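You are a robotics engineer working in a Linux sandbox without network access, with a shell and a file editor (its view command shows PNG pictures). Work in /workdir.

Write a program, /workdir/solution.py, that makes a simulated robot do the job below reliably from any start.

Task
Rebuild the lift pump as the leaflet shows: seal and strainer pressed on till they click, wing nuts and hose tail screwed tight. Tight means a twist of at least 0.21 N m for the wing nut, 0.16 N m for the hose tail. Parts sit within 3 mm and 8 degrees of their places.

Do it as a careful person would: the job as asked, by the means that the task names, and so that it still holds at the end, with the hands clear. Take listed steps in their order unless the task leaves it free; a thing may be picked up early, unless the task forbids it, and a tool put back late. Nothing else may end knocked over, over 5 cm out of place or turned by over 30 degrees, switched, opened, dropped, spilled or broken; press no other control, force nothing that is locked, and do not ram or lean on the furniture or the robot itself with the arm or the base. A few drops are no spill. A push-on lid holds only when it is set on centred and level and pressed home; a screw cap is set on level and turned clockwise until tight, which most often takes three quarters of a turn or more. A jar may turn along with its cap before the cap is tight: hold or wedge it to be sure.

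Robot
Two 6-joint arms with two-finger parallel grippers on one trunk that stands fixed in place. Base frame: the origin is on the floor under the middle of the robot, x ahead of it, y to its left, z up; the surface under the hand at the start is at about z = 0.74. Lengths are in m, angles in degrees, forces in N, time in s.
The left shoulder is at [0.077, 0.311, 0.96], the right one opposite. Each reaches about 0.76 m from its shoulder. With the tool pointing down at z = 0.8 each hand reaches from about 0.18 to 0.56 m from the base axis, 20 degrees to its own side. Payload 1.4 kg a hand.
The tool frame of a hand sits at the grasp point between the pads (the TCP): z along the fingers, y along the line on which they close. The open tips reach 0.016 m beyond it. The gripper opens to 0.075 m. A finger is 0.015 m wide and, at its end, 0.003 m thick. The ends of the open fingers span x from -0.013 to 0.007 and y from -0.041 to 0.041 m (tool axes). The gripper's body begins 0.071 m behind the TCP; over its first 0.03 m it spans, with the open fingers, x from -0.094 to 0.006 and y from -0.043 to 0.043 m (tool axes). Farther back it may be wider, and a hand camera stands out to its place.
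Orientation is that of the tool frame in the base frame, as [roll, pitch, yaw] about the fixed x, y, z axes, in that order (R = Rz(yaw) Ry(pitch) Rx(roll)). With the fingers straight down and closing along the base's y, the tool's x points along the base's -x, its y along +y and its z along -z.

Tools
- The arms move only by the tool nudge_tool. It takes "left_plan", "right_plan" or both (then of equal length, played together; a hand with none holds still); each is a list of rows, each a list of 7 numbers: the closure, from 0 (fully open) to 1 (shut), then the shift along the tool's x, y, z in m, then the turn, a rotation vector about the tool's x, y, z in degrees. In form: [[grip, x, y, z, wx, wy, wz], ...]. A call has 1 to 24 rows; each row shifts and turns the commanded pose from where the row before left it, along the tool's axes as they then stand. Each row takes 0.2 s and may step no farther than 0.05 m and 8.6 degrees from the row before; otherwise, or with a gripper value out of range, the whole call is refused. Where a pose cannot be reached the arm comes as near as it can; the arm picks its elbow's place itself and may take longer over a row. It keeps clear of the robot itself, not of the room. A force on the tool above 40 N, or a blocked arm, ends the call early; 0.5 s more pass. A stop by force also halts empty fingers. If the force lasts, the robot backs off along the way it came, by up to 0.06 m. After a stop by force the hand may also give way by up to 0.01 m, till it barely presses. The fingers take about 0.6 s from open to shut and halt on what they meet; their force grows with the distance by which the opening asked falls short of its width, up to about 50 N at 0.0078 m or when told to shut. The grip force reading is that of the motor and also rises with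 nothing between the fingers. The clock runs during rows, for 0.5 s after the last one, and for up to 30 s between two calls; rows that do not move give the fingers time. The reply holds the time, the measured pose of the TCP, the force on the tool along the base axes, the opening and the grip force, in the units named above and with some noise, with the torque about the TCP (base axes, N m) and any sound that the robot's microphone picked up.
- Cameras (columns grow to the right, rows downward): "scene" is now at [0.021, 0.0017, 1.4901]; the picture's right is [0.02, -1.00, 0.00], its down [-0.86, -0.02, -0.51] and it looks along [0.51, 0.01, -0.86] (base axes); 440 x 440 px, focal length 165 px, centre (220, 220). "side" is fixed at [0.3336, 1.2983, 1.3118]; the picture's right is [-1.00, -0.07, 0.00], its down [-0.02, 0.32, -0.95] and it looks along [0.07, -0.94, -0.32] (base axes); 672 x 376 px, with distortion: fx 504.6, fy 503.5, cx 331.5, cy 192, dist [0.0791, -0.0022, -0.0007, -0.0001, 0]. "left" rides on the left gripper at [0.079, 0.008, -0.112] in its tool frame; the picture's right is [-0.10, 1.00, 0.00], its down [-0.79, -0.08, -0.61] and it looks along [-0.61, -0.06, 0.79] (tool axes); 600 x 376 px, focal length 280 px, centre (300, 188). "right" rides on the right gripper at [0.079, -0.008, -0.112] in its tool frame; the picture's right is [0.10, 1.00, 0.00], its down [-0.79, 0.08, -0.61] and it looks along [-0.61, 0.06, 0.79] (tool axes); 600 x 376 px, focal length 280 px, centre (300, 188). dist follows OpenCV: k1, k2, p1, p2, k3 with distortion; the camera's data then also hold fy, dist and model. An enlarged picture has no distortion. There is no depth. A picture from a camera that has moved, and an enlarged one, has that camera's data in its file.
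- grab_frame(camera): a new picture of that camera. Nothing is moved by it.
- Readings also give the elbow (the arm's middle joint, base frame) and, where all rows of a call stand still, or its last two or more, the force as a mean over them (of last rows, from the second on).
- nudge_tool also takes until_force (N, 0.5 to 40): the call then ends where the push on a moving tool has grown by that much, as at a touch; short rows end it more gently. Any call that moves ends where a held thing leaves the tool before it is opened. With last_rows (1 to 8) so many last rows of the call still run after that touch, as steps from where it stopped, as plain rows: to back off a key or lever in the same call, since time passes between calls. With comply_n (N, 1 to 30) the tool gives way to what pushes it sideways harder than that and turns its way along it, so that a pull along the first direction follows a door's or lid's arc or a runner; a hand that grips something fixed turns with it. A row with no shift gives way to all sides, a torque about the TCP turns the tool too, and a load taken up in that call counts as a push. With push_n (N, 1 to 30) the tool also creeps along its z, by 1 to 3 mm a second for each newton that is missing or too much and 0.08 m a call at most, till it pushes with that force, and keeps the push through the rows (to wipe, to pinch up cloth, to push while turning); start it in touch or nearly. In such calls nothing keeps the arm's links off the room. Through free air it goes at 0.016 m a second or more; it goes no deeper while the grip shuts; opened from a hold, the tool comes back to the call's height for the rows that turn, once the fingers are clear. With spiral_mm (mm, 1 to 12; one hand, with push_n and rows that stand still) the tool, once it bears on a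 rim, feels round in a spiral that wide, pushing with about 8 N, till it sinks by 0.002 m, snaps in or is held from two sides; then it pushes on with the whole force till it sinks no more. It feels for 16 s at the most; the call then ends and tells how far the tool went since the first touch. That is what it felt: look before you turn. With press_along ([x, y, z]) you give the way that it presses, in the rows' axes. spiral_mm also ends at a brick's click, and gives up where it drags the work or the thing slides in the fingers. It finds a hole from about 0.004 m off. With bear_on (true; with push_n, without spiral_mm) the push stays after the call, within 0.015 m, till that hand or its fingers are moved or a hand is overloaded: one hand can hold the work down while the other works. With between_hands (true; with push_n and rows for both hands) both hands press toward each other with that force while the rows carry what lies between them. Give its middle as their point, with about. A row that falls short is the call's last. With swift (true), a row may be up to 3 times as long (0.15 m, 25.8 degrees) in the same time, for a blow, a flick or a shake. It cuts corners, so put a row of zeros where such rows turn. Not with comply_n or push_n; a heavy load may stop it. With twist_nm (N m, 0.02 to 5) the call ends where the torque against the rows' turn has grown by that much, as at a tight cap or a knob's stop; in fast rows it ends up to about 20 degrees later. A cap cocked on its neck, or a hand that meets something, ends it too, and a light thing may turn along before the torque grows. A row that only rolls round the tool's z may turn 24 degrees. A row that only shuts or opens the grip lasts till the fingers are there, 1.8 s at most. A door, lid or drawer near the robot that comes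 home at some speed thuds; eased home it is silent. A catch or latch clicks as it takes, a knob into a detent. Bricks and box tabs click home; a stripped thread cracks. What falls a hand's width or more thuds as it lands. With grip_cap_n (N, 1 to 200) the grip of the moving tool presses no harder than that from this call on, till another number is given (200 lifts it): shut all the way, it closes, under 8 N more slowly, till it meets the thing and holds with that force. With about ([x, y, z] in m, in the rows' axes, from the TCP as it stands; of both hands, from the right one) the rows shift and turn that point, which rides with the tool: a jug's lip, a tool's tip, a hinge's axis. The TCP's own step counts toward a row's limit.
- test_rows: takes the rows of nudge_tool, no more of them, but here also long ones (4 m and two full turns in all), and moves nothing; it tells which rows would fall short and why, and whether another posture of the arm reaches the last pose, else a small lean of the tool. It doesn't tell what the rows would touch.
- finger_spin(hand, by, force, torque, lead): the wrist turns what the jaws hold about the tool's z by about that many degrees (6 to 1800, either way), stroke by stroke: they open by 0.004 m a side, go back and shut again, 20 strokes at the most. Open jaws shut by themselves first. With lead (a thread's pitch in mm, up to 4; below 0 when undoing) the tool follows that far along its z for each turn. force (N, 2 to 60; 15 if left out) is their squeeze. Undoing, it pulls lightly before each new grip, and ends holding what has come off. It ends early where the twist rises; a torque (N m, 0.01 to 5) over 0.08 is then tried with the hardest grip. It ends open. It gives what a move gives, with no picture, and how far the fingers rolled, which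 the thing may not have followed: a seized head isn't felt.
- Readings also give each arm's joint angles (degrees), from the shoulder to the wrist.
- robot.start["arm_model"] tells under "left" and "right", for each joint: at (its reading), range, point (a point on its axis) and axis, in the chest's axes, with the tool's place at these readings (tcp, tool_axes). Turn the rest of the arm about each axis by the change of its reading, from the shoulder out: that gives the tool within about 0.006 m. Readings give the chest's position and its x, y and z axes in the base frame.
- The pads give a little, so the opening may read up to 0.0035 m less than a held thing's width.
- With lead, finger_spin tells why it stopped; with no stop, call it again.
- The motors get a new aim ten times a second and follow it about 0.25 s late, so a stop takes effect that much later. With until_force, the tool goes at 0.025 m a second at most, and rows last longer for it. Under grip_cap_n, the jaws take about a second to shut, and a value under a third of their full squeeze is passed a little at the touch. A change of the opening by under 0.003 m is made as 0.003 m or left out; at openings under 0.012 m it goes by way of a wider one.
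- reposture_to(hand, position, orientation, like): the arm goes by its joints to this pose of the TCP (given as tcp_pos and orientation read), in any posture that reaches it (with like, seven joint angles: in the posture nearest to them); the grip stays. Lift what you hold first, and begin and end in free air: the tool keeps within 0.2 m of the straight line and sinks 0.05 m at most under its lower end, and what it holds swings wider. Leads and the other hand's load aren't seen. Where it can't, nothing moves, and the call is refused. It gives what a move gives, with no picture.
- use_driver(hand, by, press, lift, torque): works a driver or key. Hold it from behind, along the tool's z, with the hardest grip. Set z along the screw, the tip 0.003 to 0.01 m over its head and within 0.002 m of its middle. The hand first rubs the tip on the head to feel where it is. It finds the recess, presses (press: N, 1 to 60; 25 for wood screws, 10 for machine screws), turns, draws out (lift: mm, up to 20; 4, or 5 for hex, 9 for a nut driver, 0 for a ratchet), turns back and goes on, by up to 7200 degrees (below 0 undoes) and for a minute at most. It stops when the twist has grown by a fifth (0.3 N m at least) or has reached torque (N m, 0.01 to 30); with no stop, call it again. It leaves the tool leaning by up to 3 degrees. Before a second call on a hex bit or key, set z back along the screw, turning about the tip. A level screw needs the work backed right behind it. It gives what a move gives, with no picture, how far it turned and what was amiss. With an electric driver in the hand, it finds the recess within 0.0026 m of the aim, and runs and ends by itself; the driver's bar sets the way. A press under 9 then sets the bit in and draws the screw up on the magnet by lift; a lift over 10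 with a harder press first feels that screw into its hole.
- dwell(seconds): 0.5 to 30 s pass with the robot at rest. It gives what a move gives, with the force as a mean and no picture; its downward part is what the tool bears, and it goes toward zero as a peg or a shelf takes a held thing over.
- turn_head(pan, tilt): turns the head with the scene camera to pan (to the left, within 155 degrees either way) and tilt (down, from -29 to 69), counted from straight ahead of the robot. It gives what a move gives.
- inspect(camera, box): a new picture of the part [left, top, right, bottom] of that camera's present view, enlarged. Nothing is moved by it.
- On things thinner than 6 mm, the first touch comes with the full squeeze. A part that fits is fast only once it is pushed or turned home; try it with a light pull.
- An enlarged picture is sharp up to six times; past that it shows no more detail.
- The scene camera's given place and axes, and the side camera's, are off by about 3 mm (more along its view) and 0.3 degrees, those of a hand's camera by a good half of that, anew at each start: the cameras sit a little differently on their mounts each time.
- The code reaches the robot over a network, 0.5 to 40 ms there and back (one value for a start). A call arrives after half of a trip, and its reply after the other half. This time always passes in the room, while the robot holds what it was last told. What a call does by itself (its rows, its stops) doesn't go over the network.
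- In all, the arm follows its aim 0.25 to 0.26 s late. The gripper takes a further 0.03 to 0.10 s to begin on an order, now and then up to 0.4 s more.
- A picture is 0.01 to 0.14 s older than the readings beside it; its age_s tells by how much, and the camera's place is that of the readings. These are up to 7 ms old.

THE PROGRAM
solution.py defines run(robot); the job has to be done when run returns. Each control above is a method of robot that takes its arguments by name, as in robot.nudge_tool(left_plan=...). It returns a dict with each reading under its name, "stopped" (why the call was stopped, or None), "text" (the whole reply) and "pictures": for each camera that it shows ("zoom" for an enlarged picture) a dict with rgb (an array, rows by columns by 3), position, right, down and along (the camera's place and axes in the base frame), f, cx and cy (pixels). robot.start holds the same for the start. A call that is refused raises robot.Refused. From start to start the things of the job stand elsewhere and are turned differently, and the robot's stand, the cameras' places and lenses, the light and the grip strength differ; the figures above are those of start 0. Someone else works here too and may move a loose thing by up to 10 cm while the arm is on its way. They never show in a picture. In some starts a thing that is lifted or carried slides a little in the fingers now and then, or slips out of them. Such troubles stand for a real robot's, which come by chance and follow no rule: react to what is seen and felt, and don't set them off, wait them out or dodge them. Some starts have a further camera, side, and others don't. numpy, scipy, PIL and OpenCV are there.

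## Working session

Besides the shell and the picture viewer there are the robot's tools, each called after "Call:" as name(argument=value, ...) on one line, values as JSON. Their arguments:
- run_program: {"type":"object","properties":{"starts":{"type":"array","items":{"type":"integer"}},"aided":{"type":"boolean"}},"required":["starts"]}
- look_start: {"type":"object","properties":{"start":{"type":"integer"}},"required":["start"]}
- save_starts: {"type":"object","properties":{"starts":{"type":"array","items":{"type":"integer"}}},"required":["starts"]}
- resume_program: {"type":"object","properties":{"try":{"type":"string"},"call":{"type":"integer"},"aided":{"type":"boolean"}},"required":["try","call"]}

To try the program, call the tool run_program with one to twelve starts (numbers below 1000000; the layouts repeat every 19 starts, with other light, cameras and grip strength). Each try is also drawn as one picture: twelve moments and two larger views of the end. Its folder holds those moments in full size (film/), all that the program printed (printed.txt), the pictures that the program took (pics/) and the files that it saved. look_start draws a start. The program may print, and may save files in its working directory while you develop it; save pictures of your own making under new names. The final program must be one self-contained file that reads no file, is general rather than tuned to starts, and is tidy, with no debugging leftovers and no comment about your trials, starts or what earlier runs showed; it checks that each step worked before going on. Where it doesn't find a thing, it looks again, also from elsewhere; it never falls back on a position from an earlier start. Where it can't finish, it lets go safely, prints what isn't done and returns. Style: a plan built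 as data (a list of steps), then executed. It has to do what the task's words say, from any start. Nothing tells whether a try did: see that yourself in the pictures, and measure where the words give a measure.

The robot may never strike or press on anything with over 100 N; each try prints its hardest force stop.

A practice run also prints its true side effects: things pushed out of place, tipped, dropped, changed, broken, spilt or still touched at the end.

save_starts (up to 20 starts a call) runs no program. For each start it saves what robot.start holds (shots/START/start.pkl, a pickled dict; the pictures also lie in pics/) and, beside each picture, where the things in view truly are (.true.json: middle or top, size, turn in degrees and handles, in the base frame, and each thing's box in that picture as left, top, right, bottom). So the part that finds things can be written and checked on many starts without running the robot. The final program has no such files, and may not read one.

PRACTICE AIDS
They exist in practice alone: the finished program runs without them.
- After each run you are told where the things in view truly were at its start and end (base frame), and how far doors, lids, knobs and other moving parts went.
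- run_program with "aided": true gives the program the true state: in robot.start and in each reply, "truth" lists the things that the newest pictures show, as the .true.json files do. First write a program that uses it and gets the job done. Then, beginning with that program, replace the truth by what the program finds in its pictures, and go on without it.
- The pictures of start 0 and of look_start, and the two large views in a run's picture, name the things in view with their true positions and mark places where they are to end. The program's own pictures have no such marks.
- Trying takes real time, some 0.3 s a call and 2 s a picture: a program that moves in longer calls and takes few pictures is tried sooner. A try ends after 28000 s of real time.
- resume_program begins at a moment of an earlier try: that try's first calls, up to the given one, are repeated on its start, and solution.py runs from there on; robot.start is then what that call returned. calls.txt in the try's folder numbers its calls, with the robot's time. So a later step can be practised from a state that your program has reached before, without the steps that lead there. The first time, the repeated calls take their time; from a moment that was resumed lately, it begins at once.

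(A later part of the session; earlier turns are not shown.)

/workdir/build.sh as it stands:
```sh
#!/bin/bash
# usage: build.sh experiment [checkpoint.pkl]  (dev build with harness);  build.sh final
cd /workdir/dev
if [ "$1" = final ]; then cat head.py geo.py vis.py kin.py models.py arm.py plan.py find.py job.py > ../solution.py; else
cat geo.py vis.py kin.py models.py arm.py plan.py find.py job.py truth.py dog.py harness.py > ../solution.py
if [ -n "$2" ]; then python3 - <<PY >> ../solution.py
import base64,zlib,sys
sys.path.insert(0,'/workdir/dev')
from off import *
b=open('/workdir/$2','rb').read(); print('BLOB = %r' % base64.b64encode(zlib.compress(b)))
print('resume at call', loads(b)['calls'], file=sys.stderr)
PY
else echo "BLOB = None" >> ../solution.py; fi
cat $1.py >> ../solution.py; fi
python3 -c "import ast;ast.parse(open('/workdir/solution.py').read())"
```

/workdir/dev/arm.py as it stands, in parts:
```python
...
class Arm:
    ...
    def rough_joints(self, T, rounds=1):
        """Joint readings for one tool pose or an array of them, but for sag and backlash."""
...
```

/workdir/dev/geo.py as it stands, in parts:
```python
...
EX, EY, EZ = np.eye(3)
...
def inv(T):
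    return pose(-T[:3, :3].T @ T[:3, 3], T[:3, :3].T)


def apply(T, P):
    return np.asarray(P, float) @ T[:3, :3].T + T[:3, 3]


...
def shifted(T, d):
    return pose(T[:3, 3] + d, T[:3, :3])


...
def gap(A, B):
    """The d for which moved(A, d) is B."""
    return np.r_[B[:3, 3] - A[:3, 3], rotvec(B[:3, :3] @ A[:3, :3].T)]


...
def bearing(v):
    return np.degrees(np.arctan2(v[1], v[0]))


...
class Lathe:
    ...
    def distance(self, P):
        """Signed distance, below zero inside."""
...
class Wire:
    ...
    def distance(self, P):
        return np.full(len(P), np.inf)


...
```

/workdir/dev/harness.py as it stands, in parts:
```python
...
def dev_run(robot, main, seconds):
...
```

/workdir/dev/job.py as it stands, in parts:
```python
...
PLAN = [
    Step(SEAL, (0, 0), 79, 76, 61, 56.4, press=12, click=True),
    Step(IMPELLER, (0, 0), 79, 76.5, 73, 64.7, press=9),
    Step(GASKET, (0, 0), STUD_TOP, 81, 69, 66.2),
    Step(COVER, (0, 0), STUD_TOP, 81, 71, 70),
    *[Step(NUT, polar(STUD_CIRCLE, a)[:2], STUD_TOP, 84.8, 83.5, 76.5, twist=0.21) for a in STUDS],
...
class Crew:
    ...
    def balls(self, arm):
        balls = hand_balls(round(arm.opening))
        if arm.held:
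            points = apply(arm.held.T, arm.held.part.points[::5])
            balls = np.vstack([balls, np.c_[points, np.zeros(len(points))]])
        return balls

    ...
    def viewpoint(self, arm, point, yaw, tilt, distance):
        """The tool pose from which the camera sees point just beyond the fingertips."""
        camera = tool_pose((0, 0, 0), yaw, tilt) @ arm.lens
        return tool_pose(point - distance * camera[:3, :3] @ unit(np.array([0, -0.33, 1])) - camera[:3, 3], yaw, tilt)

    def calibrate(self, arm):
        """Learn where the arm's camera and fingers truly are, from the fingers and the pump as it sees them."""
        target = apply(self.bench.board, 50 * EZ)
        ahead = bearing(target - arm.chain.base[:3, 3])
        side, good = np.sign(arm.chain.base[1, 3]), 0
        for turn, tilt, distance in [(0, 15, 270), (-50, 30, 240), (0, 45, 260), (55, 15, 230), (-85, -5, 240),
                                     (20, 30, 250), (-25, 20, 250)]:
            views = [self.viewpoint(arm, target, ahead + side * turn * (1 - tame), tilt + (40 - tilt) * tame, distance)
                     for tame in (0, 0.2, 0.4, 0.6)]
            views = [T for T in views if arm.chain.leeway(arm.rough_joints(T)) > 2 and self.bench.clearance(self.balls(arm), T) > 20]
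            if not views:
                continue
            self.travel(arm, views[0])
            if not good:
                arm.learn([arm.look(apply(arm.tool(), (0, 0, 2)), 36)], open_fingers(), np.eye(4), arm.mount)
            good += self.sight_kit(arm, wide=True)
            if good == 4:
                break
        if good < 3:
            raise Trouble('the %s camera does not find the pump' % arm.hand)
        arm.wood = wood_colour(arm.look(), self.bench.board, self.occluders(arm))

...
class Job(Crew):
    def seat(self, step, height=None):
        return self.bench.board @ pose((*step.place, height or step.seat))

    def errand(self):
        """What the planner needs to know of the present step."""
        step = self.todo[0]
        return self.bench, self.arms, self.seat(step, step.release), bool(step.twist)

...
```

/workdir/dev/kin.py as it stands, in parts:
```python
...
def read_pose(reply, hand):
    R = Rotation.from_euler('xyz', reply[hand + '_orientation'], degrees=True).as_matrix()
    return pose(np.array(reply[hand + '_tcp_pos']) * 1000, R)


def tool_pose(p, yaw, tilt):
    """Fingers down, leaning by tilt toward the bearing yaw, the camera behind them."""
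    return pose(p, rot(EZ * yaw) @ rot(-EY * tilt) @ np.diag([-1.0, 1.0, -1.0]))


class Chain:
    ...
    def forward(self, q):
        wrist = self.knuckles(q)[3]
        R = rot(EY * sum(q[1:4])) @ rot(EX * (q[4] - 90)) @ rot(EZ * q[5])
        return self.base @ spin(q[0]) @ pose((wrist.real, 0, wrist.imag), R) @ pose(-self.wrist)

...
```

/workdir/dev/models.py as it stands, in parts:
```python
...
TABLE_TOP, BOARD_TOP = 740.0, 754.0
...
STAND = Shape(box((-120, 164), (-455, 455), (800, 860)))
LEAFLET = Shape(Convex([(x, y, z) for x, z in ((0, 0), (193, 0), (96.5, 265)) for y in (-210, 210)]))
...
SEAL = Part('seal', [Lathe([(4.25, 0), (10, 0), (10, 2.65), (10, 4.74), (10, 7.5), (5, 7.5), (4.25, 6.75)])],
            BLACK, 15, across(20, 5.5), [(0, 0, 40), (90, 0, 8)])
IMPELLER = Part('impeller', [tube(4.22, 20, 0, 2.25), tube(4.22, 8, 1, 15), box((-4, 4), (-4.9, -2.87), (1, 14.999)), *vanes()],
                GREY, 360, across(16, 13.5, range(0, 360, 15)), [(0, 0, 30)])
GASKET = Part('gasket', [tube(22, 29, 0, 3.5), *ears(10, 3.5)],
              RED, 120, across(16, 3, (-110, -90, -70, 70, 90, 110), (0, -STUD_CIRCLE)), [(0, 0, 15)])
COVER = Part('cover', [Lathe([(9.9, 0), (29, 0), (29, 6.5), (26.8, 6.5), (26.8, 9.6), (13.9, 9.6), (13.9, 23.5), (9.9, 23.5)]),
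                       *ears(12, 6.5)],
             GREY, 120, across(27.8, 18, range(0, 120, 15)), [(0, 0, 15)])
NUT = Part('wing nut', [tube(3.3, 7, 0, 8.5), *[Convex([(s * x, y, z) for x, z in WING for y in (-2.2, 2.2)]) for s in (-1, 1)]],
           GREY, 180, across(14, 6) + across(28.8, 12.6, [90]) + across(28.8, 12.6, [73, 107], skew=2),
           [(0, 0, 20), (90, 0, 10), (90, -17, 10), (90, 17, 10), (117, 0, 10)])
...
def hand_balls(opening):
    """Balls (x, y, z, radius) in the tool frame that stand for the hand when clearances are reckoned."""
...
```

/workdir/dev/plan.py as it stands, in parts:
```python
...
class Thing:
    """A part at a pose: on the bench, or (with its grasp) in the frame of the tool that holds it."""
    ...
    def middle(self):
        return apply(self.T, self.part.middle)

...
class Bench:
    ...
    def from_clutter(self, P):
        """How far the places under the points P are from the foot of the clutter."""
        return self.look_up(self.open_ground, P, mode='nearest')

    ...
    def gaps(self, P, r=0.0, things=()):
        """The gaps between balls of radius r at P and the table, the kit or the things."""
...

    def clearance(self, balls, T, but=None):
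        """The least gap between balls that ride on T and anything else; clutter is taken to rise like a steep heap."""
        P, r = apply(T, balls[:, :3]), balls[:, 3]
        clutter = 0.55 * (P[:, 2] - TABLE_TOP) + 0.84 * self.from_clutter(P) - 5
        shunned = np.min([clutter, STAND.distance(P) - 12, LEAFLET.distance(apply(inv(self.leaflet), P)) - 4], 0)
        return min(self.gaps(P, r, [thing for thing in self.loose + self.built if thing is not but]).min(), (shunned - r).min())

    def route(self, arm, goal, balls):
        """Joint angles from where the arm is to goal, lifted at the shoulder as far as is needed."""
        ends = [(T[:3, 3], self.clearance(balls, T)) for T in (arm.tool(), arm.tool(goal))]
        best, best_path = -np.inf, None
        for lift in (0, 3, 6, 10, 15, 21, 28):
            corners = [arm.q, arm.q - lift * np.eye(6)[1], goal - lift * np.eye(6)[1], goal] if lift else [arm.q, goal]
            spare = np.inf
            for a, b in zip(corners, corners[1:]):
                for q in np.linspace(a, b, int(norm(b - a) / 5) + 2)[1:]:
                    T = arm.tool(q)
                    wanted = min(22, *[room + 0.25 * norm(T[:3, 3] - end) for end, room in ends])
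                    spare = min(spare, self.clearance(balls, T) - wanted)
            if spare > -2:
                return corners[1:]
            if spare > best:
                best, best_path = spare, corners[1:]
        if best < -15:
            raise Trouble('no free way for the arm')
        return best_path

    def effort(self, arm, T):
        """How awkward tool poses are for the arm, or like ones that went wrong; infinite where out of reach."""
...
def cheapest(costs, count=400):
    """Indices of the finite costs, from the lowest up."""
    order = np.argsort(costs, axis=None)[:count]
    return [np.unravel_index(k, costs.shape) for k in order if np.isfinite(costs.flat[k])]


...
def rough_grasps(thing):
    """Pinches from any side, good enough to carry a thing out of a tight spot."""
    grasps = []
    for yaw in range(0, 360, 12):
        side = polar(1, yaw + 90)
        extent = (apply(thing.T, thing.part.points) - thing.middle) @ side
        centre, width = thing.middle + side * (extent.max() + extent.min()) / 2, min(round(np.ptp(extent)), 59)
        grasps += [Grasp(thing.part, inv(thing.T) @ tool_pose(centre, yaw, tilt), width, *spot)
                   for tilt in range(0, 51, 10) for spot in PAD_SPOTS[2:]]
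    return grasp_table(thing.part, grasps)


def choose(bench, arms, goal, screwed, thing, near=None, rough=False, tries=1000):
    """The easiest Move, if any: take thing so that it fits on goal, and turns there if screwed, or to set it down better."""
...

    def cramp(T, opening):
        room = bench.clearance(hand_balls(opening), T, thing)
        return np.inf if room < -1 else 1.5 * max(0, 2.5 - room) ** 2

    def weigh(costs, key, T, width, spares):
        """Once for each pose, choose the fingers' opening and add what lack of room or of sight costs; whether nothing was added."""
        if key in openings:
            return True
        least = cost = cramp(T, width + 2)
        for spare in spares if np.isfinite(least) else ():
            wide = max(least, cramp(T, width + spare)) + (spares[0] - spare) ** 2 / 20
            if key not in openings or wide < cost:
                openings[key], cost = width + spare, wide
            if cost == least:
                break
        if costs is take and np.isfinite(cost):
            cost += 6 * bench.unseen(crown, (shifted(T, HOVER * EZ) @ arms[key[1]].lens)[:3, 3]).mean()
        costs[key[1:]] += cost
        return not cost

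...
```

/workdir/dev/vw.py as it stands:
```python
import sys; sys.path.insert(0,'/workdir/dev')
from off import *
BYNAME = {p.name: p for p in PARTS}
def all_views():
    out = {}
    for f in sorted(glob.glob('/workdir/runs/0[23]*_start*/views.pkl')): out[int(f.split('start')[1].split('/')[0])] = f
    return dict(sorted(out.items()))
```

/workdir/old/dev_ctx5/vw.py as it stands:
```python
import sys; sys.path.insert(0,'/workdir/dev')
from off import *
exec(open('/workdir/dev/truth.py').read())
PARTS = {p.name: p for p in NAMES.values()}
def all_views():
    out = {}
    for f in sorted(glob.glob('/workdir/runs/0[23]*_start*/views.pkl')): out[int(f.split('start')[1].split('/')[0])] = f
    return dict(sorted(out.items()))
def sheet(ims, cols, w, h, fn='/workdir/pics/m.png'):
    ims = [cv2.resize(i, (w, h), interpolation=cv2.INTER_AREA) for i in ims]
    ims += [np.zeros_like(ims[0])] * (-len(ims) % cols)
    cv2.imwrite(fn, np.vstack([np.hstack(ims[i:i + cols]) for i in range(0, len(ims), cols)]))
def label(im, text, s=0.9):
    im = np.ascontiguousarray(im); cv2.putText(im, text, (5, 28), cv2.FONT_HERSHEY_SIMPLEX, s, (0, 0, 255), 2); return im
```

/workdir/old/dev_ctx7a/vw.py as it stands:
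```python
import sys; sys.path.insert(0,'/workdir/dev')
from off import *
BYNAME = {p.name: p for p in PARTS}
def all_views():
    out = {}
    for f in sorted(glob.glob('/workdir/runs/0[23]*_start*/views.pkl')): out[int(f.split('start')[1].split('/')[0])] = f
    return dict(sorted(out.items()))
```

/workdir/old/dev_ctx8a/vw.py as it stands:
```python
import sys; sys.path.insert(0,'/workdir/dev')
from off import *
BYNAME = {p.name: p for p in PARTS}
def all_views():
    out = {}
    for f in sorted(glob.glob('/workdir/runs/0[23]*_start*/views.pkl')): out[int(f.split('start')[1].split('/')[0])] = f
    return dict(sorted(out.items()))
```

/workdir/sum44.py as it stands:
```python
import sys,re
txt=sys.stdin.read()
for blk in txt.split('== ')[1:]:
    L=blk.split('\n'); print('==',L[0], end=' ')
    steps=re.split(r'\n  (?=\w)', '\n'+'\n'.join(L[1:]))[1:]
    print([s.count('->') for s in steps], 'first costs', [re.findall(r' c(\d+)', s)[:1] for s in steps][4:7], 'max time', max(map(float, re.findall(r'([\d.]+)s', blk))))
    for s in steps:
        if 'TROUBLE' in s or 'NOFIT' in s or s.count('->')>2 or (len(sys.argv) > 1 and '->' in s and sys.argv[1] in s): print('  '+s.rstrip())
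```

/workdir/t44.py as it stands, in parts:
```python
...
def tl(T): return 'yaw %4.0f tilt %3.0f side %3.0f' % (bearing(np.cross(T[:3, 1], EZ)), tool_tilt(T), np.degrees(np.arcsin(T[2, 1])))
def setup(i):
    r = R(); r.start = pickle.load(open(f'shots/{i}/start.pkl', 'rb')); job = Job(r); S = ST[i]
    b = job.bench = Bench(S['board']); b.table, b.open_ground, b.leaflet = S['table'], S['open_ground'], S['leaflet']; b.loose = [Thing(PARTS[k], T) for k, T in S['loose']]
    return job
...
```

View /workdir/pics/mb.png

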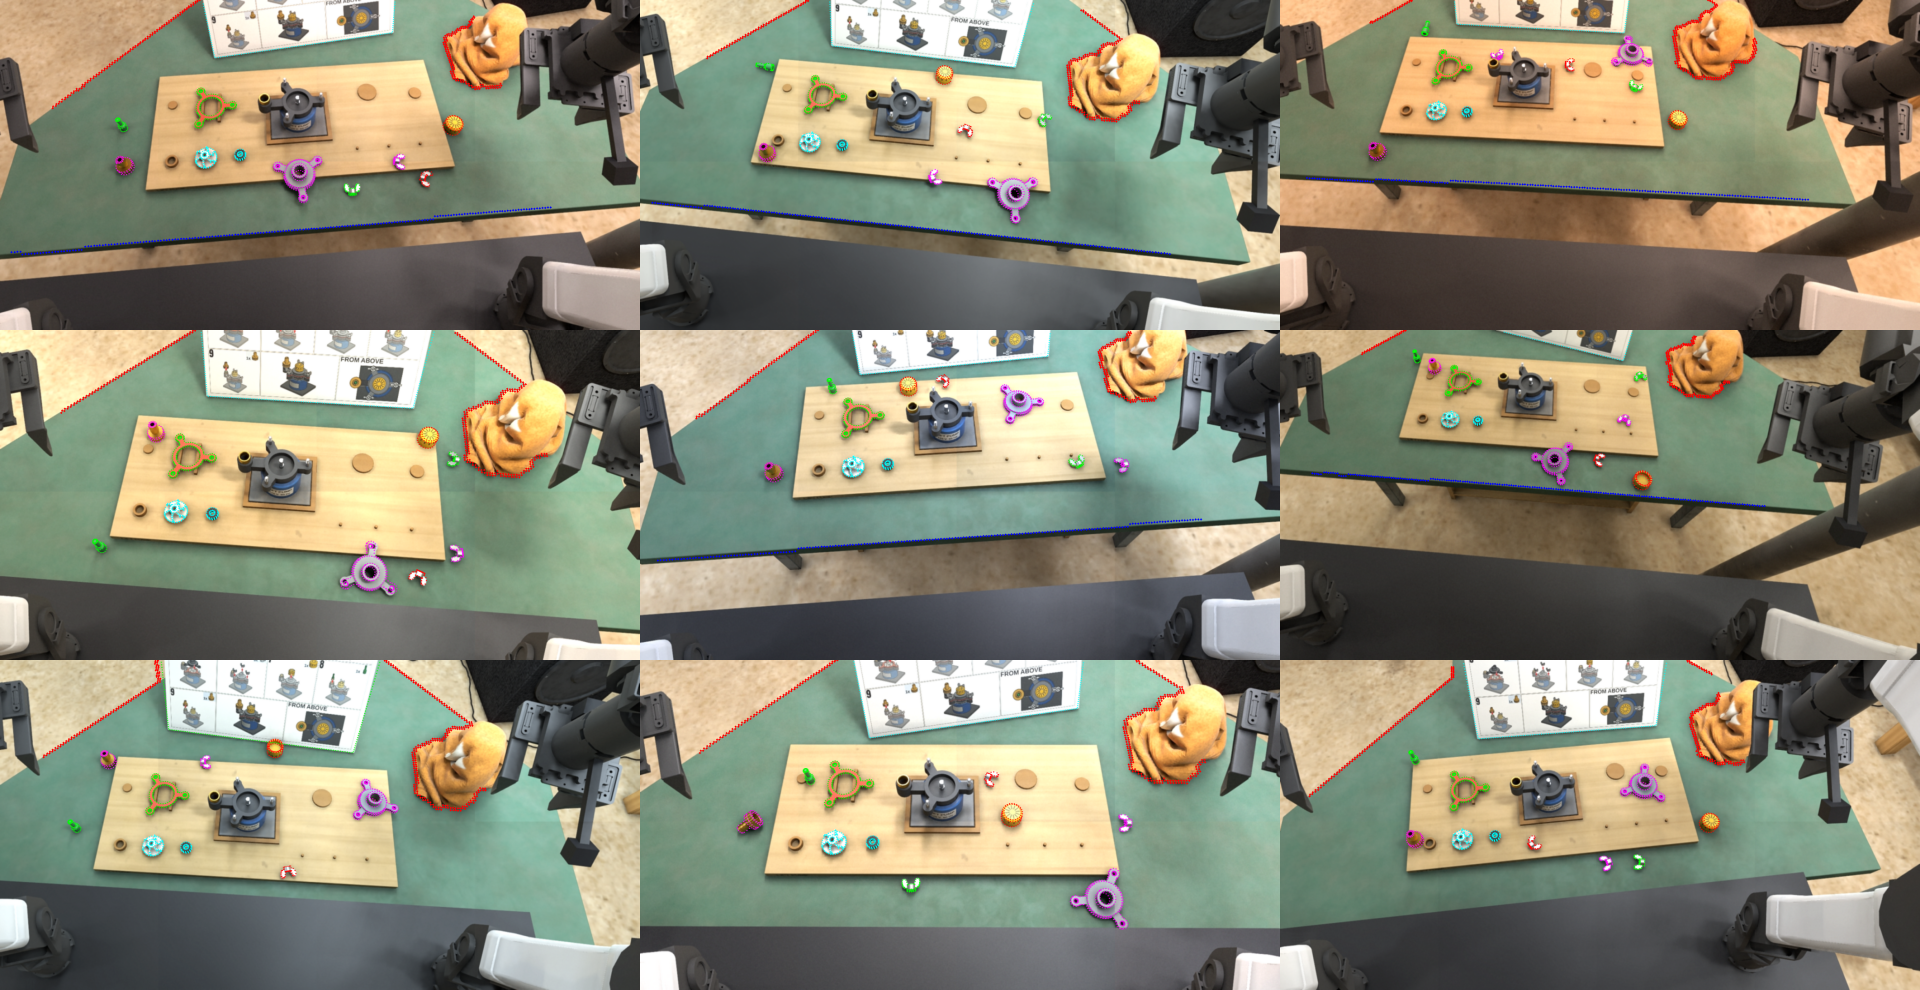

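```bash
cd /workdir && cat a.txt b.txt | python3 sum44.py | cut -c1-220; grep -A40 "== 16" b.txt | head -32 | cut -c1-200; grep -c rough a.txt; tail -3 a.txt b.txt | cut -c1-200
```

```text
== 0 [502.  21.] [0, 0, 0, 0, 1, 2, 2, 0, 0, 0] first costs [['22'], ['35'], ['40']] max time 5.2
== 1 [497.  66.] [0, 0, 0, 0, 1, 1, 1, 0, 0, 0] first costs [['24'], ['22'], ['27']] max time 2.2
== 2 [495. -27.] [0, 0, 0, 0, 1, 1, 2, 0, 0, 0] first costs [['25'], ['25'], ['33']] max time 3.2
== 3 [494. -29.] [0, 0, 0, 0, 1, 1, 1, 0, 0, 0] first costs [['25'], ['23'], ['31']] max time 1.6
== 4 [447.  16.] [0, 0, 0, 0, 1, 1, 1, 0, 0, 2] first costs [['22'], ['33'], ['35']] max time 2.4
== 5 [392.  16.] [0, 0, 0, 0, 2, 1, 2, 0, 0, 0] first costs [['34'], ['24'], ['37']] max time 6.5
== 6 [397.  21.] [0, 0, 0, 0, 2, 1, 0, 0, 0, 0] first costs [['34'], ['32'], ['1']] max time 4.1
== 7 [348.  18.] [0, 0, 0, 0, 2, 0, 1, 0, 0, 0] first costs [['36'], [], ['31']] max time 5.4
  wing nut  TROUBLE no move
== 8 [402.  15.] [0, 0, 0, 0, 1, 1, 1, 0, 0, 0] first costs [['44'], ['25'], ['22']] max time 4.2
== 9 [491.  22.] [0, 0, 0, 0, 1, 2, 1, 0, 0, 0] first costs [['24'], ['38'], ['31']] max time 5.2
== 10 [440. -31.] [0, 0, 0, 0, 2, 1, 1, 0, 0, 0] first costs [['33'], ['24'], ['24']] max time 6.1
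== 11 [445.  20.] [0, 0, 0, 0, 1, 1, 1, 0, 0, 0] first costs [['33'], ['23'], ['25']] max time 1.8
== 12 [496.  72.] [0, 0, 0, 0, 1, 2, 1, 0, 1, 0] first costs [['27'], ['37'], ['30']] max time 3.5
== 13 [398.  28.] [0, 0, 0, 0, 2, 1, 1, 0, 0, 0] first costs [['38'], ['34'], ['32']] max time 5.9
== 14 [491. -33.] [0, 0, 0, 0, 2, 1, 1, 0, 0, 0] first costs [['41'], ['24'], ['21']] max time 3.2
== 15 [543.  20.] [0, 0, 0, 0, 2, 1, 1, 1, 0, 0] first costs [['32'], ['22'], ['22']] max time 2.5
== 16 [343.  20.] [0, 0, 0, 0, 2, 1, 1, 0, 0] first costs [['35'], ['25'], ['41']] max time 5.6
== 17 [395.  14.] [0, 0, 0, 0, 1, 1, 0, 0, 0, 1] first costs [['22'], ['27'], []] max time 1.7
  wing nut  TROUBLE no move
== 18 [394. -32.] [0, 0, 0, 0, 1, 2, 1, 0, 0, 0] first costs [['32'], ['42'], ['28']] max time 5.1
== 16 [343.  20.]
  seal      [t0] r yaw   63 tilt  20 side   0 w20+16 (1.0,5.0) c1 0.6s => yaw   48 tilt  20 side   0 0.0s
  impeller  [t0] l yaw  -43 tilt  10 side   0 w16+16 (0.0,3.5) c2 0.0s => yaw  -45 tilt  10 side   0 0.0s
  gasket    [t0] l yaw  -30 tilt  10 side   0 w16+16 (0.0,3.5) c2 0.7s => yaw  -30 tilt  10 side   0 0.0s
  cover     [t0] r yaw   29 tilt  10 side   0 w28+16 (1.0,5.0) c1 0.0s => yaw   45 tilt  10 side   0 0.0s
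  wing nut  [t105] r yaw   36 tilt  -0 side   0 w29+16 (-1.0,5.0) c35 2.1s -> down tilt -15 lean 91 5.6s
            [t90] r yaw   22 tilt  40 side   0 w29+16 (1.0,5.0) c22 0.2s -> down tilt -35 lean 15 0.8s
            [t0] l yaw  -47 tilt  10 side   0 w29+16 (-3.5,10.0) c1 0.3s => yaw   56 tilt  10 side   0 0.2s
  wing nut  [t93] r yaw   97 tilt  53 side  -2 w29+16 (3.0,3.0) c25 0.2s -> down tilt -30 lean 10 1.2s
            [t0] l yaw  -47 tilt  10 side   0 w29+16 (-3.5,10.0) c1 0.2s => yaw   66 tilt  10 side   0 0.2s
   no wing nut
  strainer  [t180] r yaw   29 tilt  50 side  -0 w34+16 (0.0,3.5) c41 1.0s -> down tilt -35 lean 95 4.4s
            [t90] r yaw  -47 tilt -30 side   0 w34+16 (-2.0,7.0) c9 0.1s => yaw   48 tilt  60 side   0 0.0s
  poppet    [t0] l yaw   36 tilt  20 side   0 w8+16 (-2.0,7.0) c1 0.1s => yaw  -38 tilt  20 side   0 0.0s
  hose tail [t1] l yaw    6 tilt  11 side   0 w16+16 (-3.5,10.0) c0 0.1s => yaw   72 tilt  10 side   0 0.2s
== 17 [395.  14.]
  seal      [t0] l yaw  -34 tilt  10 side   0 w20+16 (1.0,5.0) c1 0.6s => yaw  -40 tilt  10 side  -0 0.0s
  impeller  [t0] l yaw  -44 tilt  10 side   0 w16+16 (0.0,3.5) c2 0.0s => yaw  -45 tilt  10 side  -0 0.0s
  gasket    [t0] l yaw  -30 tilt  10 side   0 w16+16 (0.0,3.5) c2 1.0s => yaw  -30 tilt  10 side   0 0.0s
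  cover     [t12] r yaw  -27 tilt   2 side  -0 w28+16 (1.0,5.0) c5 0.1s => yaw  150 tilt -10 side  -0 0.0s
  wing nut  [t89] r yaw   65 tilt  49 side  -2 w29+16 (1.0,5.0) c22 0.2s -> down tilt -30 lean 10 1.5s
            [t0] l yaw  -77 tilt  20 side   0 w29+16 (-3.5,10.0) c1 0.1s => yaw   50 tilt  20 side   0 0.1s
  wing nut  [t90] r yaw   90 tilt -10 side  -3 w29+16 (-1.0,5.0) c27 0.2s -> down tilt 55 lean 25 1.3s
            [t0] r yaw   -4 tilt  20 side   0 w29+16 (-3.5,10.0) c1 0.1s => yaw  117 tilt  20 side   0 0.1s
  wing nut  TROUBLE no move
  strainer  [t0] r yaw   14 tilt  10 side   0 w34+16 (1.0,5.0) c2 0.2s => yaw   44 tilt  10 side   0 0.0s
  poppet    [t1] l yaw  -11 tilt  20 side   0 w8+16 (-2.0,7.0) c0 0.3s => yaw  -34 tilt  20 side   0 0.0s
  hose tail [t109] l yaw  121 tilt -29 side  -0 w16+16 (-3.5,10.0) c25 0.2s -> down tilt 60 lean 20 1.7s
            [t0] l yaw  -28 tilt  10 side   0 w16+16 (-3.5,10.0) c0 0.3s => yaw   71 tilt  10 side   0 0.7s
== 18 [394. -32.]
  seal      [t0] l yaw  -40 tilt  20 side  -0 w20+16 (1.0,5.0) c1 0.8s => yaw  -44 tilt  20 side   0 0.0s
  impeller  [t0] l yaw  -42 tilt  20 side   0 w16+16 (3.0,3.0) c3 0.0s => yaw  -45 tilt  20 side   0 0.0s
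0tail: option used in invalid context -- 3
```

```bash
cd /workdir && cat > t49.py <<'E'
from t44 import *
for i in (7, 17, 0, 5, 13):
    job = setup(i); b = job.bench; job.todo = PLAN[4:]
    b.loose = [t for t in b.loose if t.part not in (SEAL, IMPELLER, GASKET, COVER)]; b.built = [Thing(s.part, job.seat(s)) for s in PLAN[:4]]
    for t in [t for t in b.loose if t.part is NUT]:
        r = choose(*job.errand(), t, rough=True); m = choose(*job.errand(), t); m5 = choose(*job.errand(), t, tries=6000)
        f = lambda m: m and '%s %s c%.0f w%.0f' % (m.arm.hand[0], tl(m.start), m.cost, m.opening - m.grasp.width)
        print(i, t.middle.round(), (t.middle - b.board[:3, 3]).round()[:2], t.T[2, :3].round(2), 'axis %.0f' % bearing(t.T[:3, 2]), 'gap %.1f' % b.gaps(apply(t.T, NUT.points)).min(), '|', f(m), '|', f(m5), '| rough', f(r))
E
OMP_NUM_THREADS=1 python3 t49.py; grep -n "^17\|^7\b\|== *17\|== *7" all_truth.txt | head
```

```text
7 [229. -88. 761.] [-118. -106.] [ 0.01  1.   -0.01] axis -114 gap -0.0 | r yaw   66 tilt -10 side  -1 c36 w16 | r yaw   66 tilt -10 side  -1 c36 w16 | rough r yaw   48 tilt  -0 side  -0 c32 w16
7 [ 203. -169.  747.] [-145. -187.] [-0.01  1.   -0.02] axis 47 gap -0.3 | None | None | rough None
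7 [441.  70. 761.] [93. 52.] [ 0.01  1.   -0.  ] axis -44 gap -0.0 | l yaw  -44 tilt  -0 side   0 c30 w16 | l yaw  -44 tilt  -0 side   0 c30 w16 | rough r yaw  120 tilt  50 side   0 c29 w16
17 [443. -72. 761.] [ 48. -86.] [0.03 1.   0.01] axis -115 gap 0.0 | r yaw   65 tilt  49 side  -2 c22 w16 | r yaw   65 tilt  49 side  -2 c22 w16 | rough r yaw   60 tilt  50 side   0 c21 w16
17 [ 363. -304.  747.] [ -31. -318.] [-0.35  0.94  0.01] axis 90 gap -0.0 | r yaw   90 tilt -10 side  -3 c27 w16 | r yaw   90 tilt -10 side  -3 c27 w16 | rough l yaw  -84 tilt  50 side  -0 c25 w16
17 [254.  64. 747.] [-141.   50.] [ 0.04  1.   -0.02] axis 5 gap 0.1 | None | None | rough None
0 [ 380. -250.  762.] [-122. -270.] [0.23 0.97 0.1 ] axis -56 gap 0.2 | r yaw  -57 tilt -24 side  -4 c22 w16 | r yaw  -57 tilt -24 side  -4 c22 w16 | rough r yaw  -60 tilt  -0 side   0 c26 w16
0 [583. -45. 761.] [ 81. -66.] [-0.02  1.   -0.01] axis 104 gap -0.1 | r yaw  -75 tilt   1 side  18 c57 w6 | r yaw  -75 tilt   1 side  18 c57 w6 | rough r yaw   12 tilt  30 side  -0 c34 w16
0 [ 631. -165.  760.] [ 128. -185.] [ 0.01  0.88 -0.48] axis -40 gap -0.2 | r yaw  -40 tilt  41 side   0 c46 w16 | r yaw  -40 tilt  41 side   0 c46 w16 | rough r yaw   12 tilt  30 side   0 c40 w16
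5 [279. -77. 760.] [-113.  -92.] [ 0.01  0.94 -0.34] axis 138 gap -0.3 | l yaw  -42 tilt  10 side  -0 c34 w16 | l yaw  -42 tilt  10 side  -0 c34 w16 | rough l yaw  -84 tilt  30 side  -0 c33 w16
5 [498. -61. 761.] [106. -76.] [-0.06  1.    0.02] axis 83 gap -0.2 | l yaw  -97 tilt  49 side   3 c24 w16 | l yaw  -97 tilt  49 side   3 c24 w16 | rough l yaw  -96 tilt  50 side   0 c23 w16
5 [ 239. -123.  747.] [-153. -138.] [-0.05  1.   -0.  ] axis 135 gap -0.0 | r yaw  -45 tilt -10 side   3 c37 w16 | r yaw  -45 tilt -10 side   3 c37 w16 | rough r yaw   72 tilt  -0 side  -0 c35 w16
13 [ 243. -217.  747.] [-155. -245.] [ 0.02  0.91 -0.41] axis 159 gap 0.5 | r yaw  -22 tilt  -6 side  -1 c38 w16 | r yaw  -22 tilt  -6 side  -1 c38 w16 | rough r yaw  -60 tilt  -0 side  -0 c38 w16
13 [ 290. -285.  747.] [-108. -314.] [-0.02  0.91 -0.42] axis 91 gap 0.5 | l yaw  -89 tilt  45 side   1 c34 w16 | l yaw  -89 tilt  45 side   1 c34 w16 | rough l yaw  -84 tilt  50 side   0 c31 w16
13 [ 475. -296.  747.] [  77. -324.] [-0.04  1.   -0.01] axis 78 gap -0.1 | r yaw   78 tilt  -1 side  -2 c32 w16 | r yaw   78 tilt  -1 side  -2 c32 w16 | rough r yaw  -96 tilt  40 side   0 c29 w16
16:== 7 [0.33 0.22 0.99] [ 0.27 -0.06  0.99] [19.1, 66.2] 4 215
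40:== 17 [0.26 0.08 0.99] [ 0.29 -0.17  0.99] [0.2, 60.8] 4 206
```

```bash
cd /workdir && sed -n 119,131p runs/029_start38/log.txt | cut -c1-260; grep -n "^16[0-7]\b" runs/029_start38/calls.txt | cut -c1-300
```

```text
[ 155  182.5  290]  STEP 3 cover again 0
[ 155  182.5  290]   LOCATE cover
[ 156  184.3  292]    travel left p [332.7   2.9 851.9] yaw -47 tilt 10 side 0
[ 159  186.1  294]    learn left True 0.57 n692 [-0.43  0.55 -0.34  0.08  0.06 -0.01] q3 88 
[ 160  186.1  297]    sight True cover mid [338.4  -2.8 758.2] tilt 13 yaw 91 moved [  2.51   1.22  -6.12   5.   -10.12  -0.29] ['0.26/0.72/0.51', '0.35/0.71/0.56'] [([346.0, -3.0, 761.0], 7.0, 13)] o028_sightcover
[ 160  186.1  297]   choose ('right', 'p [330.5  -4.5 773.1] yaw 16 tilt 43 side -2', 'w 28/44', array([ 1,  0, 11]), 'direct', '', 'c4 0.6s')
[ 161  189.4  299]   travel right p [330.5  -4.5 818.1] yaw 16 tilt 43 side -2
[ 164  196.0  304]   sight True cover mid [336.7  -2.  759.4] tilt 13 yaw 91 moved [-1.65  0.88  1.14  0.37 -0.2  -0.37] ['0.42/0.68/0.56']  o029_sightcover
[ 164  196.0  304]   choose ('right', 'p [328.7  -3.7 774.2] yaw 15 tilt 43 side -2', 'w 28/44', array([ 1,  0, 11]), 'direct', '', 'c4 0.0s')
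[ 164  196.0  304]   TAKE cover mid [336.7  -2.  759.4] tilt 13 yaw 91
[ 166  198.1  306]        <nudge_tool {}> right hand out of reach, approached as far as the arm can: row 1 (row 1: the arm would meet the robot's body; short by 0.006 m and 0.0 degrees)
[ 166  198.1  306]    !! run Stopped the arm fell short
[ 166  198.1  306]  RECOVER
160:160 186.4 s inspect
161:161 189.4 s nudge_tool
162:162 192.6 s nudge_tool
163:163 196.0 s nudge_tool
164:164 196.0 s inspect
165:165 197.3 s nudge_tool
166:166 198.1 s nudge_tool
167:167 198.8 s nudge_tool
```

```bash
cd /workdir && cat > dev/x13.py <<'E'
def probe(job):
    robot = job.robot; arm = job.arms[1]; here = read_pose(robot.start, 'right'); out = []
    for yaw, tilt, z in [(0, -20, 756), (0, -10, 756), (0, 0, 756), (0, 10, 756), (0, 20, 756), (0, 43, 756), (0, 43, 774), (0, 60, 760), (0, 0, 776), (0, 20, 790),
                         (40, 0, 756), (40, 20, 756), (70, 0, 756), (70, 20, 756), (90, 0, 756), (90, 20, 756), (90, 45, 756), (120, 0, 756), (120, 30, 756), (150, 0, 756), (150, 20, 756), (150, 45, 756), (-30, 0, 756), (-30, 20, 756)]:
        lo, hi = 140.0, 380.0
        for k in range(6):
            x = (lo + hi) / 2
            way = [here, tool_pose((330, -60, 900), yaw, tilt), tool_pose((380, -60, z), yaw, tilt), tool_pose((x, -60, z), yaw, tilt)]
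            rows = []
            for a, b in zip(way, way[1:]):
                d = gap(np.eye(4), inv(a) @ b); rows.append([0.5, *(d[:3] / 1000).tolist(), *d[3:].tolist()])
            t = robot._r.test_rows(right_plan=rows)['text']
            if 'body' in t or 'short' in t: lo, why = x, t
            else: hi = x
        T = tool_pose((hi, -60, z), yaw, tilt); B = hand_balls(38); D = STAND.distance(apply(T, B[:, :3])) - B[:, 3]
        print(yaw, tilt, z, 'x %.0f' % hi, 'clear %.0f' % D.min(), B[D.argmin()].round(), why[-120:].replace('\n', ' ') if 'body' not in why else '')
def run(robot): dev_run(robot, probe, 400)
E
./build.sh x13
```

```text
(no output)
```

Call:
run_program(starts=[38], aided=true)

```text
start 38: the program ran to its end; ended at 5 s after 144 calls; force stops 0; side effects: none; picture: runs/030_start38/film.png
truly, at the start (base frame, m): pump impeller middle [0.42, 0.2, 0.769], turned -90.0 degrees; pump gasket middle [0.53, 0.184, 0.764], turned -90.0 degrees; pump cover middle [0.346, -0.003, 0.761], turned 7.0 degrees; valve poppet middle [0.463, 0.265, 0.773], turned -56.0 degrees; shaft seal middle [0.42, 0.135, 0.765], turned -90.0 degrees; wing nut middle [0.634, -0.166, 0.746], turned 55.0 degrees; wing nut middle [0.576, -0.045, 0.761], turned -156.0 degrees; wing nut middle [0.373, -0.25, 0.761], turned 33.0 degrees; inlet strainer middle [0.566, -0.254, 0.765], turned 16.0 degrees; hose tail middle [0.355, 0.33, 0.758], turned 46.0 degrees; orange t-shirt middle [0.634, -0.422, 0.777], its own corners (two of the hem, then the upper outer ends) [[0.562, -0.421, 0.741], [0.633, -0.408, 0.742], [0.686, -0.511, 0.741], [0.585, -0.348, 0.742]], the middle of its top edge [0.723, -0.433, 0.745], 18% lying open
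truly, at the end (base frame, m): pump impeller middle [0.42, 0.2, 0.769], turned -90.0 degrees; pump gasket middle [0.53, 0.184, 0.764], turned -90.0 degrees; pump cover middle [0.346, -0.003, 0.761], turned 7.0 degrees; valve poppet middle [0.463, 0.265, 0.773], turned -56.0 degrees; shaft seal middle [0.42, 0.135, 0.765], turned -90.0 degrees; wing nut middle [0.634, -0.166, 0.746], turned 55.0 degrees; wing nut middle [0.576, -0.045, 0.761], turned -156.0 degrees; wing nut middle [0.373, -0.25, 0.761], turned 33.0 degrees; inlet strainer middle [0.566, -0.254, 0.765], turned 16.0 degrees; hose tail middle [0.355, 0.33, 0.758], turned 46.0 degrees; orange t-shirt middle [0.634, -0.422, 0.777], its own corners (two of the hem, then the upper outer ends) [[0.562, -0.421, 0.741], [0.633, -0.408, 0.742], [0.686, -0.511, 0.741], [0.585, -0.348, 0.742]], the middle of its top edge [0.723, -0.433, 0.745], 18% lying open
0 -20 756 x 155 clear -3 [  6. -19. -45.   3.] 
0 -10 756 x 162 clear -3 [  6. -19. -45.   3.] 
0 0 756 x 170 clear -4 [  6. -19. -58.   4.] 
0 10 756 x 279 clear -3 [  86.   -8. -120.   12.] 
0 20 756 x 301 clear 3 [  86.   -8. -120.   12.] 
0 43 756 x 320 clear -8 [ -44.    0. -185.   70.] 
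0 43 774 x 324 clear 3 [  86.   -8. -120.   12.] 
0 60 760 x 301 clear -39 [ -44.    0. -185.   70.] 
0 0 776 x 166 clear -8 [  6. -19. -58.   4.] 
0 20 790 x 192 clear -10 [-10. -45. -82.  20.] 
40 0 756 x 208 clear 2 [  60.    0. -116.   10.] 
40 20 756 x 268 clear -7 [  86.    8. -120.   12.] 
70 0 756 x 222 clear -0 [-10.  45. -82.  20.] 
70 20 756 x 230 clear -3 [-10.  45. -82.  20.] 
90 0 756 x 226 clear -3 [-80.  45. -82.  20.] 
90 20 756 x 226 clear -3 [-80.  45. -82.  20.] 
90 45 756 x 226 clear -8 [ -44.    0. -185.   70.] 
120 0 756 x 264 clear 1 [-80.  45. -82.  20.] 
120 30 756 x 245 clear 8 [-80.  45. -82.  20.] 
150 0 756 x 275 clear -1 [-80.  45. -82.  20.] 
150 20 756 x 252 clear 4 [-94.  44. -58.   4.] 
150 45 756 x 380 clear 166 [-89.  40. -45.   3.] sture reaches the last pose from here; it does with the tool turned by [18.0, -11.0, -21.0] degrees about the base axes)
-30 0 756 x 196 clear -2 [-10. -45. -82.  20.] 
-30 20 756 x 290 clear 4 [  86.   -8. -120.   12.]
```

```bash
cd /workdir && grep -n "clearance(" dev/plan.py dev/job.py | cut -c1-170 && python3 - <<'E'
import re
def sub(fn, a, b, n=1):
    s = open('dev/' + fn).read(); assert s.count(a) >= 1, (fn, a); assert n == 0 or s.count(a) == n, (fn, a, s.count(a))
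    open('dev/' + fn, 'w').write(s.replace(a, b))
s = open('dev/plan.py').read()
a, b = s.index("    def clearance("), s.index("    def route(")
s = s[:a] + '''    def clearance(self, arm, balls, T, but=None):
        """The least gap between balls on the arm's tool at T and anything else; clutter is taken to rise like a steep heap.

        The robot shuns its own stand by the joints' readings, so that gap is also reckoned by them.
        """
        P, r = apply(T, balls[:, :3]), balls[:, 3]
        stand = (STAND.distance(P) - r).min()
        if stand < 30 and np.isfinite(q := arm.rough_joints(T)).all():
            stand = min(stand, (STAND.distance(apply(arm.chain.forward(q), balls[:, :3])) - r).min() - 4)
        clutter = 0.55 * (P[:, 2] - TABLE_TOP) + 0.84 * self.from_clutter(P)
        shunned = np.minimum(clutter, LEAFLET.distance(apply(inv(self.leaflet), P))) - r - 5
        return min(stand, shunned.min(), self.gaps(P, r, [thing for thing in self.loose + self.built if thing is not but]).min())

''' + s[b:]
s = s.replace("self.clearance(balls, T)", "self.clearance(arm, balls, T)")
s = s.replace("bench.clearance(hand_balls", "bench.clearance(arm, hand_balls")
s = s.replace("def cramp(T, opening):", "def cramp(arm, T, opening):").replace("cramp(T, width + 2)", "cramp(arm, T, width + 2)").replace("cramp(T, width + spare)", "cramp(arm, T, width + spare)")
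s = s.replace("        least = cost = cramp(", "        arm = arms[key[1]]\n        least = cost = cramp(").replace("@ arms[key[1]].lens", "@ arm.lens")
open('dev/plan.py', 'w').write(s)
s = open('dev/job.py').read()
s = s.replace("bench.clearance(hand_balls", "bench.clearance(arm, hand_balls").replace("bench.clearance(self.balls", "bench.clearance(arm, self.balls")
s = s.replace("""        free = [ways[k] for k, in cheapest(costs, 60) if bench.clearance(arm, hand_balls(step.press), ways[k][1]) > 1]
""", """        ways = [ways[k] for k, in cheapest(costs, 60)]
        free = [(arm, T) for arm, T in ways if bench.clearance(arm, hand_balls(step.press), T) > 1]
""")
open('dev/job.py', 'w').write(s)
E
grep -n "clearance(" dev/plan.py dev/job.py | cut -c1-170; python3 --version; OMP_NUM_THREADS=1 python3 t49.py | head -6
```

```text
dev/plan.py:102:    def clearance(self, balls, T, but=None):
dev/plan.py:111:        ends = [(T[:3, 3], self.clearance(balls, T)) for T in (arm.tool(), arm.tool(goal))]
dev/plan.py:120:                    spare = min(spare, self.clearance(balls, T) - wanted)
dev/plan.py:224:        room = bench.clearance(hand_balls(opening), T, thing)
dev/plan.py:279:            if (bench.clearance(hand_balls(held.grasp.width + 16), T[k]) > -1
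dev/plan.py:280:                    and bench.clearance(hand_balls(FULL_OPENING), shifted(T[k], 20 * EZ)) > 12):
dev/plan.py:297:        free[k] = bench.clearance(hand_balls(opening), T[k]) > 0.5
dev/job.py:110:            views = [T for T in views if arm.chain.leeway(arm.rough_joints(T)) > 2 and self.bench.clearance(self.balls(arm), T) > 20]
dev/job.py:135:            if bench.clearance(hand_balls(FULL_OPENING), T) > 15:
dev/job.py:323:            if self.bench.clearance(hand_balls(opening), T[k]) > -1:
dev/job.py:397:        free = [ways[k] for k, in cheapest(costs, 60) if bench.clearance(hand_balls(step.press), ways[k][1]) > 1]
dev/job.py:539:            if self.bench and self.bench.clearance(self.balls(arm), arm.tool()) < 15:
dev/plan.py:102:    def clearance(self, arm, balls, T, but=None):
dev/plan.py:117:        ends = [(T[:3, 3], self.clearance(arm, balls, T)) for T in (arm.tool(), arm.tool(goal))]
dev/plan.py:126:                    spare = min(spare, self.clearance(arm, balls, T) - wanted)
dev/plan.py:230:        room = bench.clearance(arm, hand_balls(opening), T, thing)
dev/plan.py:286:            if (bench.clearance(arm, hand_balls(held.grasp.width + 16), T[k]) > -1
dev/plan.py:287:                    and bench.clearance(arm, hand_balls(FULL_OPENING), shifted(T[k], 20 * EZ)) > 12):
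dev/plan.py:304:        free[k] = bench.clearance(arm, hand_balls(opening), T[k]) > 0.5
dev/job.py:110:            views = [T for T in views if arm.chain.leeway(arm.rough_joints(T)) > 2 and self.bench.clearance(arm, self.balls(arm), T) > 20]
dev/job.py:135:            if bench.clearance(arm, hand_balls(FULL_OPENING), T) > 15:
dev/job.py:323:            if self.bench.clearance(arm, hand_balls(opening), T[k]) > -1:
dev/job.py:398:        free = [(arm, T) for arm, T in ways if bench.clearance(arm, hand_balls(step.press), T) > 1]
dev/job.py:540:            if self.bench and self.bench.clearance(arm, self.balls(arm), arm.tool()) < 15:
Python 3.13.15
7 [229. -88. 761.] [-118. -106.] [ 0.01  1.   -0.01] axis -114 gap -0.0 | r yaw   66 tilt   0 side  -1 c33 w16 | r yaw   66 tilt   0 side  -1 c33 w16 | rough r yaw   48 tilt  10 side  -0 c32 w16
7 [ 203. -169.  747.] [-145. -187.] [-0.01  1.   -0.02] axis 47 gap -0.3 | None | None | rough None
7 [441.  70. 761.] [93. 52.] [ 0.01  1.   -0.  ] axis -44 gap -0.0 | l yaw  -44 tilt  -0 side   0 c30 w16 | l yaw  -44 tilt  -0 side   0 c30 w16 | rough r yaw  120 tilt  50 side   0 c29 w16
17 [443. -72. 761.] [ 48. -86.] [0.03 1.   0.01] axis -115 gap 0.0 | r yaw   65 tilt  49 side  -2 c22 w16 | r yaw   65 tilt  49 side  -2 c22 w16 | rough r yaw   60 tilt  50 side   0 c21 w16
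17 [ 363. -304.  747.] [ -31. -318.] [-0.35  0.94  0.01] axis 90 gap -0.0 | r yaw   90 tilt -10 side  -3 c27 w16 | r yaw   90 tilt -10 side  -3 c27 w16 | rough l yaw  -84 tilt  50 side  -0 c25 w16
17 [254.  64. 747.] [-141.   50.] [ 0.04  1.   -0.02] axis 5 gap 0.1 | l yaw    6 tilt  -1 side -15 c49 w6 | l yaw    6 tilt  -1 side -15 c49 w6 | rough l yaw    0 tilt  -0 side  -0 c36 w16
```

```bash
cd /workdir && sed -i 's/for tilt in range(0, 51, 10) for spot in PAD_SPOTS\[2:\]\]/for tilt in (-30, -20, -10, -5, 0, 10, 20, 35, 50) for spot in PAD_SPOTS[2:]]/' dev/plan.py && OMP_NUM_THREADS=1 python3 t49.py | head -6; grep -A3 "== 7 " all_truth.txt | cut -c1-900
```

```text
7 [229. -88. 761.] [-118. -106.] [ 0.01  1.   -0.01] axis -114 gap -0.0 | r yaw   66 tilt   0 side  -1 c33 w16 | r yaw   66 tilt   0 side  -1 c33 w16 | rough r yaw   48 tilt  10 side  -0 c32 w16
7 [ 203. -169.  747.] [-145. -187.] [-0.01  1.   -0.02] axis 47 gap -0.3 | None | None | rough None
7 [441.  70. 761.] [93. 52.] [ 0.01  1.   -0.  ] axis -44 gap -0.0 | l yaw  -44 tilt  -0 side   0 c30 w16 | l yaw  -44 tilt  -0 side   0 c30 w16 | rough r yaw  -60 tilt -20 side  -0 c29 w16
17 [443. -72. 761.] [ 48. -86.] [0.03 1.   0.01] axis -115 gap 0.0 | r yaw   65 tilt  49 side  -2 c22 w16 | r yaw   65 tilt  49 side  -2 c22 w16 | rough r yaw   60 tilt  50 side   0 c21 w16
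17 [ 363. -304.  747.] [ -31. -318.] [-0.35  0.94  0.01] axis 90 gap -0.0 | r yaw   90 tilt -10 side  -3 c27 w16 | r yaw   90 tilt -10 side  -3 c27 w16 | rough l yaw  -84 tilt  50 side  -0 c25 w16
17 [254.  64. 747.] [-141.   50.] [ 0.04  1.   -0.02] axis 5 gap 0.1 | l yaw    6 tilt  -1 side -15 c49 w6 | l yaw    6 tilt  -1 side -15 c49 w6 | rough None
== 7 [0.33 0.22 0.99] [ 0.27 -0.06  0.99] [19.1, 66.2] 4 215
   tail 0.491 0.267 0.763 156 30;   strainer 0.313 -0.086 0.765 -179 0;   leaflet 0.633 -0.025 0.873 -84 0;   cover 0.201 0.006 0.761 -167 14;   motor 0.345 0.03 0.797 -90 0;   poppet 0.254 0.362 0.759 -21 0;   nut 0.201 -0.167 0.747 136 90;   nut 0.227 -0.087 0.761 -23 90;   nut 0.438 0.072 0.761 49 90;
== 8 [0.26 0.08 0.99] [ 0.29 -0.17  1.02] [7.1, 65.5] 4 221
   tail 0.346 0.331 0.763 8 29;   strainer 0.246 -0.225 0.751 101 0;{'name': 'orange t-shirt', 'centre': [0.534, -0.422, 0.777], 'corners': [[0.582, -0.34, 0.746], [0.473, -0.328, 0.745], [0.499, -0.496, 0.742], [0.608, -0.51, 0.742]], 'top_z': 0.865, 'own_corners': [[0.462, -0.421, 0.741], [0.533, -0.408, 0.742], [0.586, -0.511, 0.741], [0.485, -0.348, 0.742]], 'lies_open': 0.18, 'neck': [0.623, -0.433, 0.745], 'box': [1, 202, 123, 306]}
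```

```bash
cd /workdir && cat > t50.py <<'E'
from t44 import *
job = setup(7); b = job.bench; job.todo = PLAN[4:]
b.loose = [t for t in b.loose if t.part not in (SEAL, IMPELLER, GASKET, COVER)]; b.built = [Thing(s.part, job.seat(s)) for s in PLAN[:4]]
t = [t for t in b.loose if t.part is NUT][1]
grasps, G, detour = rough_grasps(t); starts = t.T @ G
out = []
for arm in job.arms:
    e = b.effort(arm, starts)
    for k in np.flatnonzero(np.isfinite(e)):
        B = hand_balls(grasps[k].width + 2); T = shifted(starts[k], 2 * EZ); P = apply(T, B[:, :3])
        c = b.clearance(arm, B, T, t)
        if c > -6: out.append((c, arm.hand, tl(T), grasps[k].spot, e[k], detour[k], (STAND.distance(P) - B[:, 3]).min(), b.gaps(P, B[:, 3]).min()))
for o in sorted(out, key=lambda o: -o[0])[:14]: print('%.1f %s %s %s e%.0f d%.0f stand %.1f kit %.1f' % o)
E
OMP_NUM_THREADS=1 python3 t50.py
```

```text
5.0 left yaw    0 tilt  -5 side   0 [-3.   0.  12.5] e4 d31 stand 10.0 kit 5.0
5.0 right yaw    0 tilt  -5 side   0 [-3.   0.  12.5] e1 d31 stand 10.0 kit 5.0
3.6 left yaw   12 tilt   0 side  -0 [ 0.   0.  13.5] e2 d31 stand 8.2 kit 3.6
3.6 right yaw   12 tilt   0 side  -0 [ 0.   0.  13.5] e1 d31 stand 8.2 kit 3.6
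3.6 left yaw    0 tilt   0 side   0 [ 0.   0.  13.5] e3 d31 stand 8.2 kit 3.6
3.6 right yaw    0 tilt   0 side   0 [ 0.   0.  13.5] e1 d31 stand 8.2 kit 3.6
3.4 left yaw    0 tilt -10 side   0 [-3.   0.  12.5] e6 d31 stand 13.4 kit 3.4
3.4 right yaw    0 tilt -10 side   0 [-3.   0.  12.5] e2 d31 stand 13.4 kit 3.4
3.4 left yaw  -12 tilt   0 side   0 [ 0.   0.  13.5] e4 d31 stand 8.2 kit 3.4
3.4 right yaw  -12 tilt   0 side   0 [ 0.   0.  13.5] e1 d31 stand 8.2 kit 3.4
3.3 left yaw    0 tilt  -5 side   0 [-1  0 11] e4 d32 stand 8.4 kit 3.3
3.3 right yaw    0 tilt  -5 side   0 [-1  0 11] e1 d32 stand 8.4 kit 3.3
3.2 left yaw    0 tilt   0 side   0 [-3.   0.  12.5] e3 d31 stand 7.2 kit 5.2
3.2 right yaw    0 tilt   0 side   0 [-3.   0.  12.5] e1 d31 stand 7.2 kit 5.2
```

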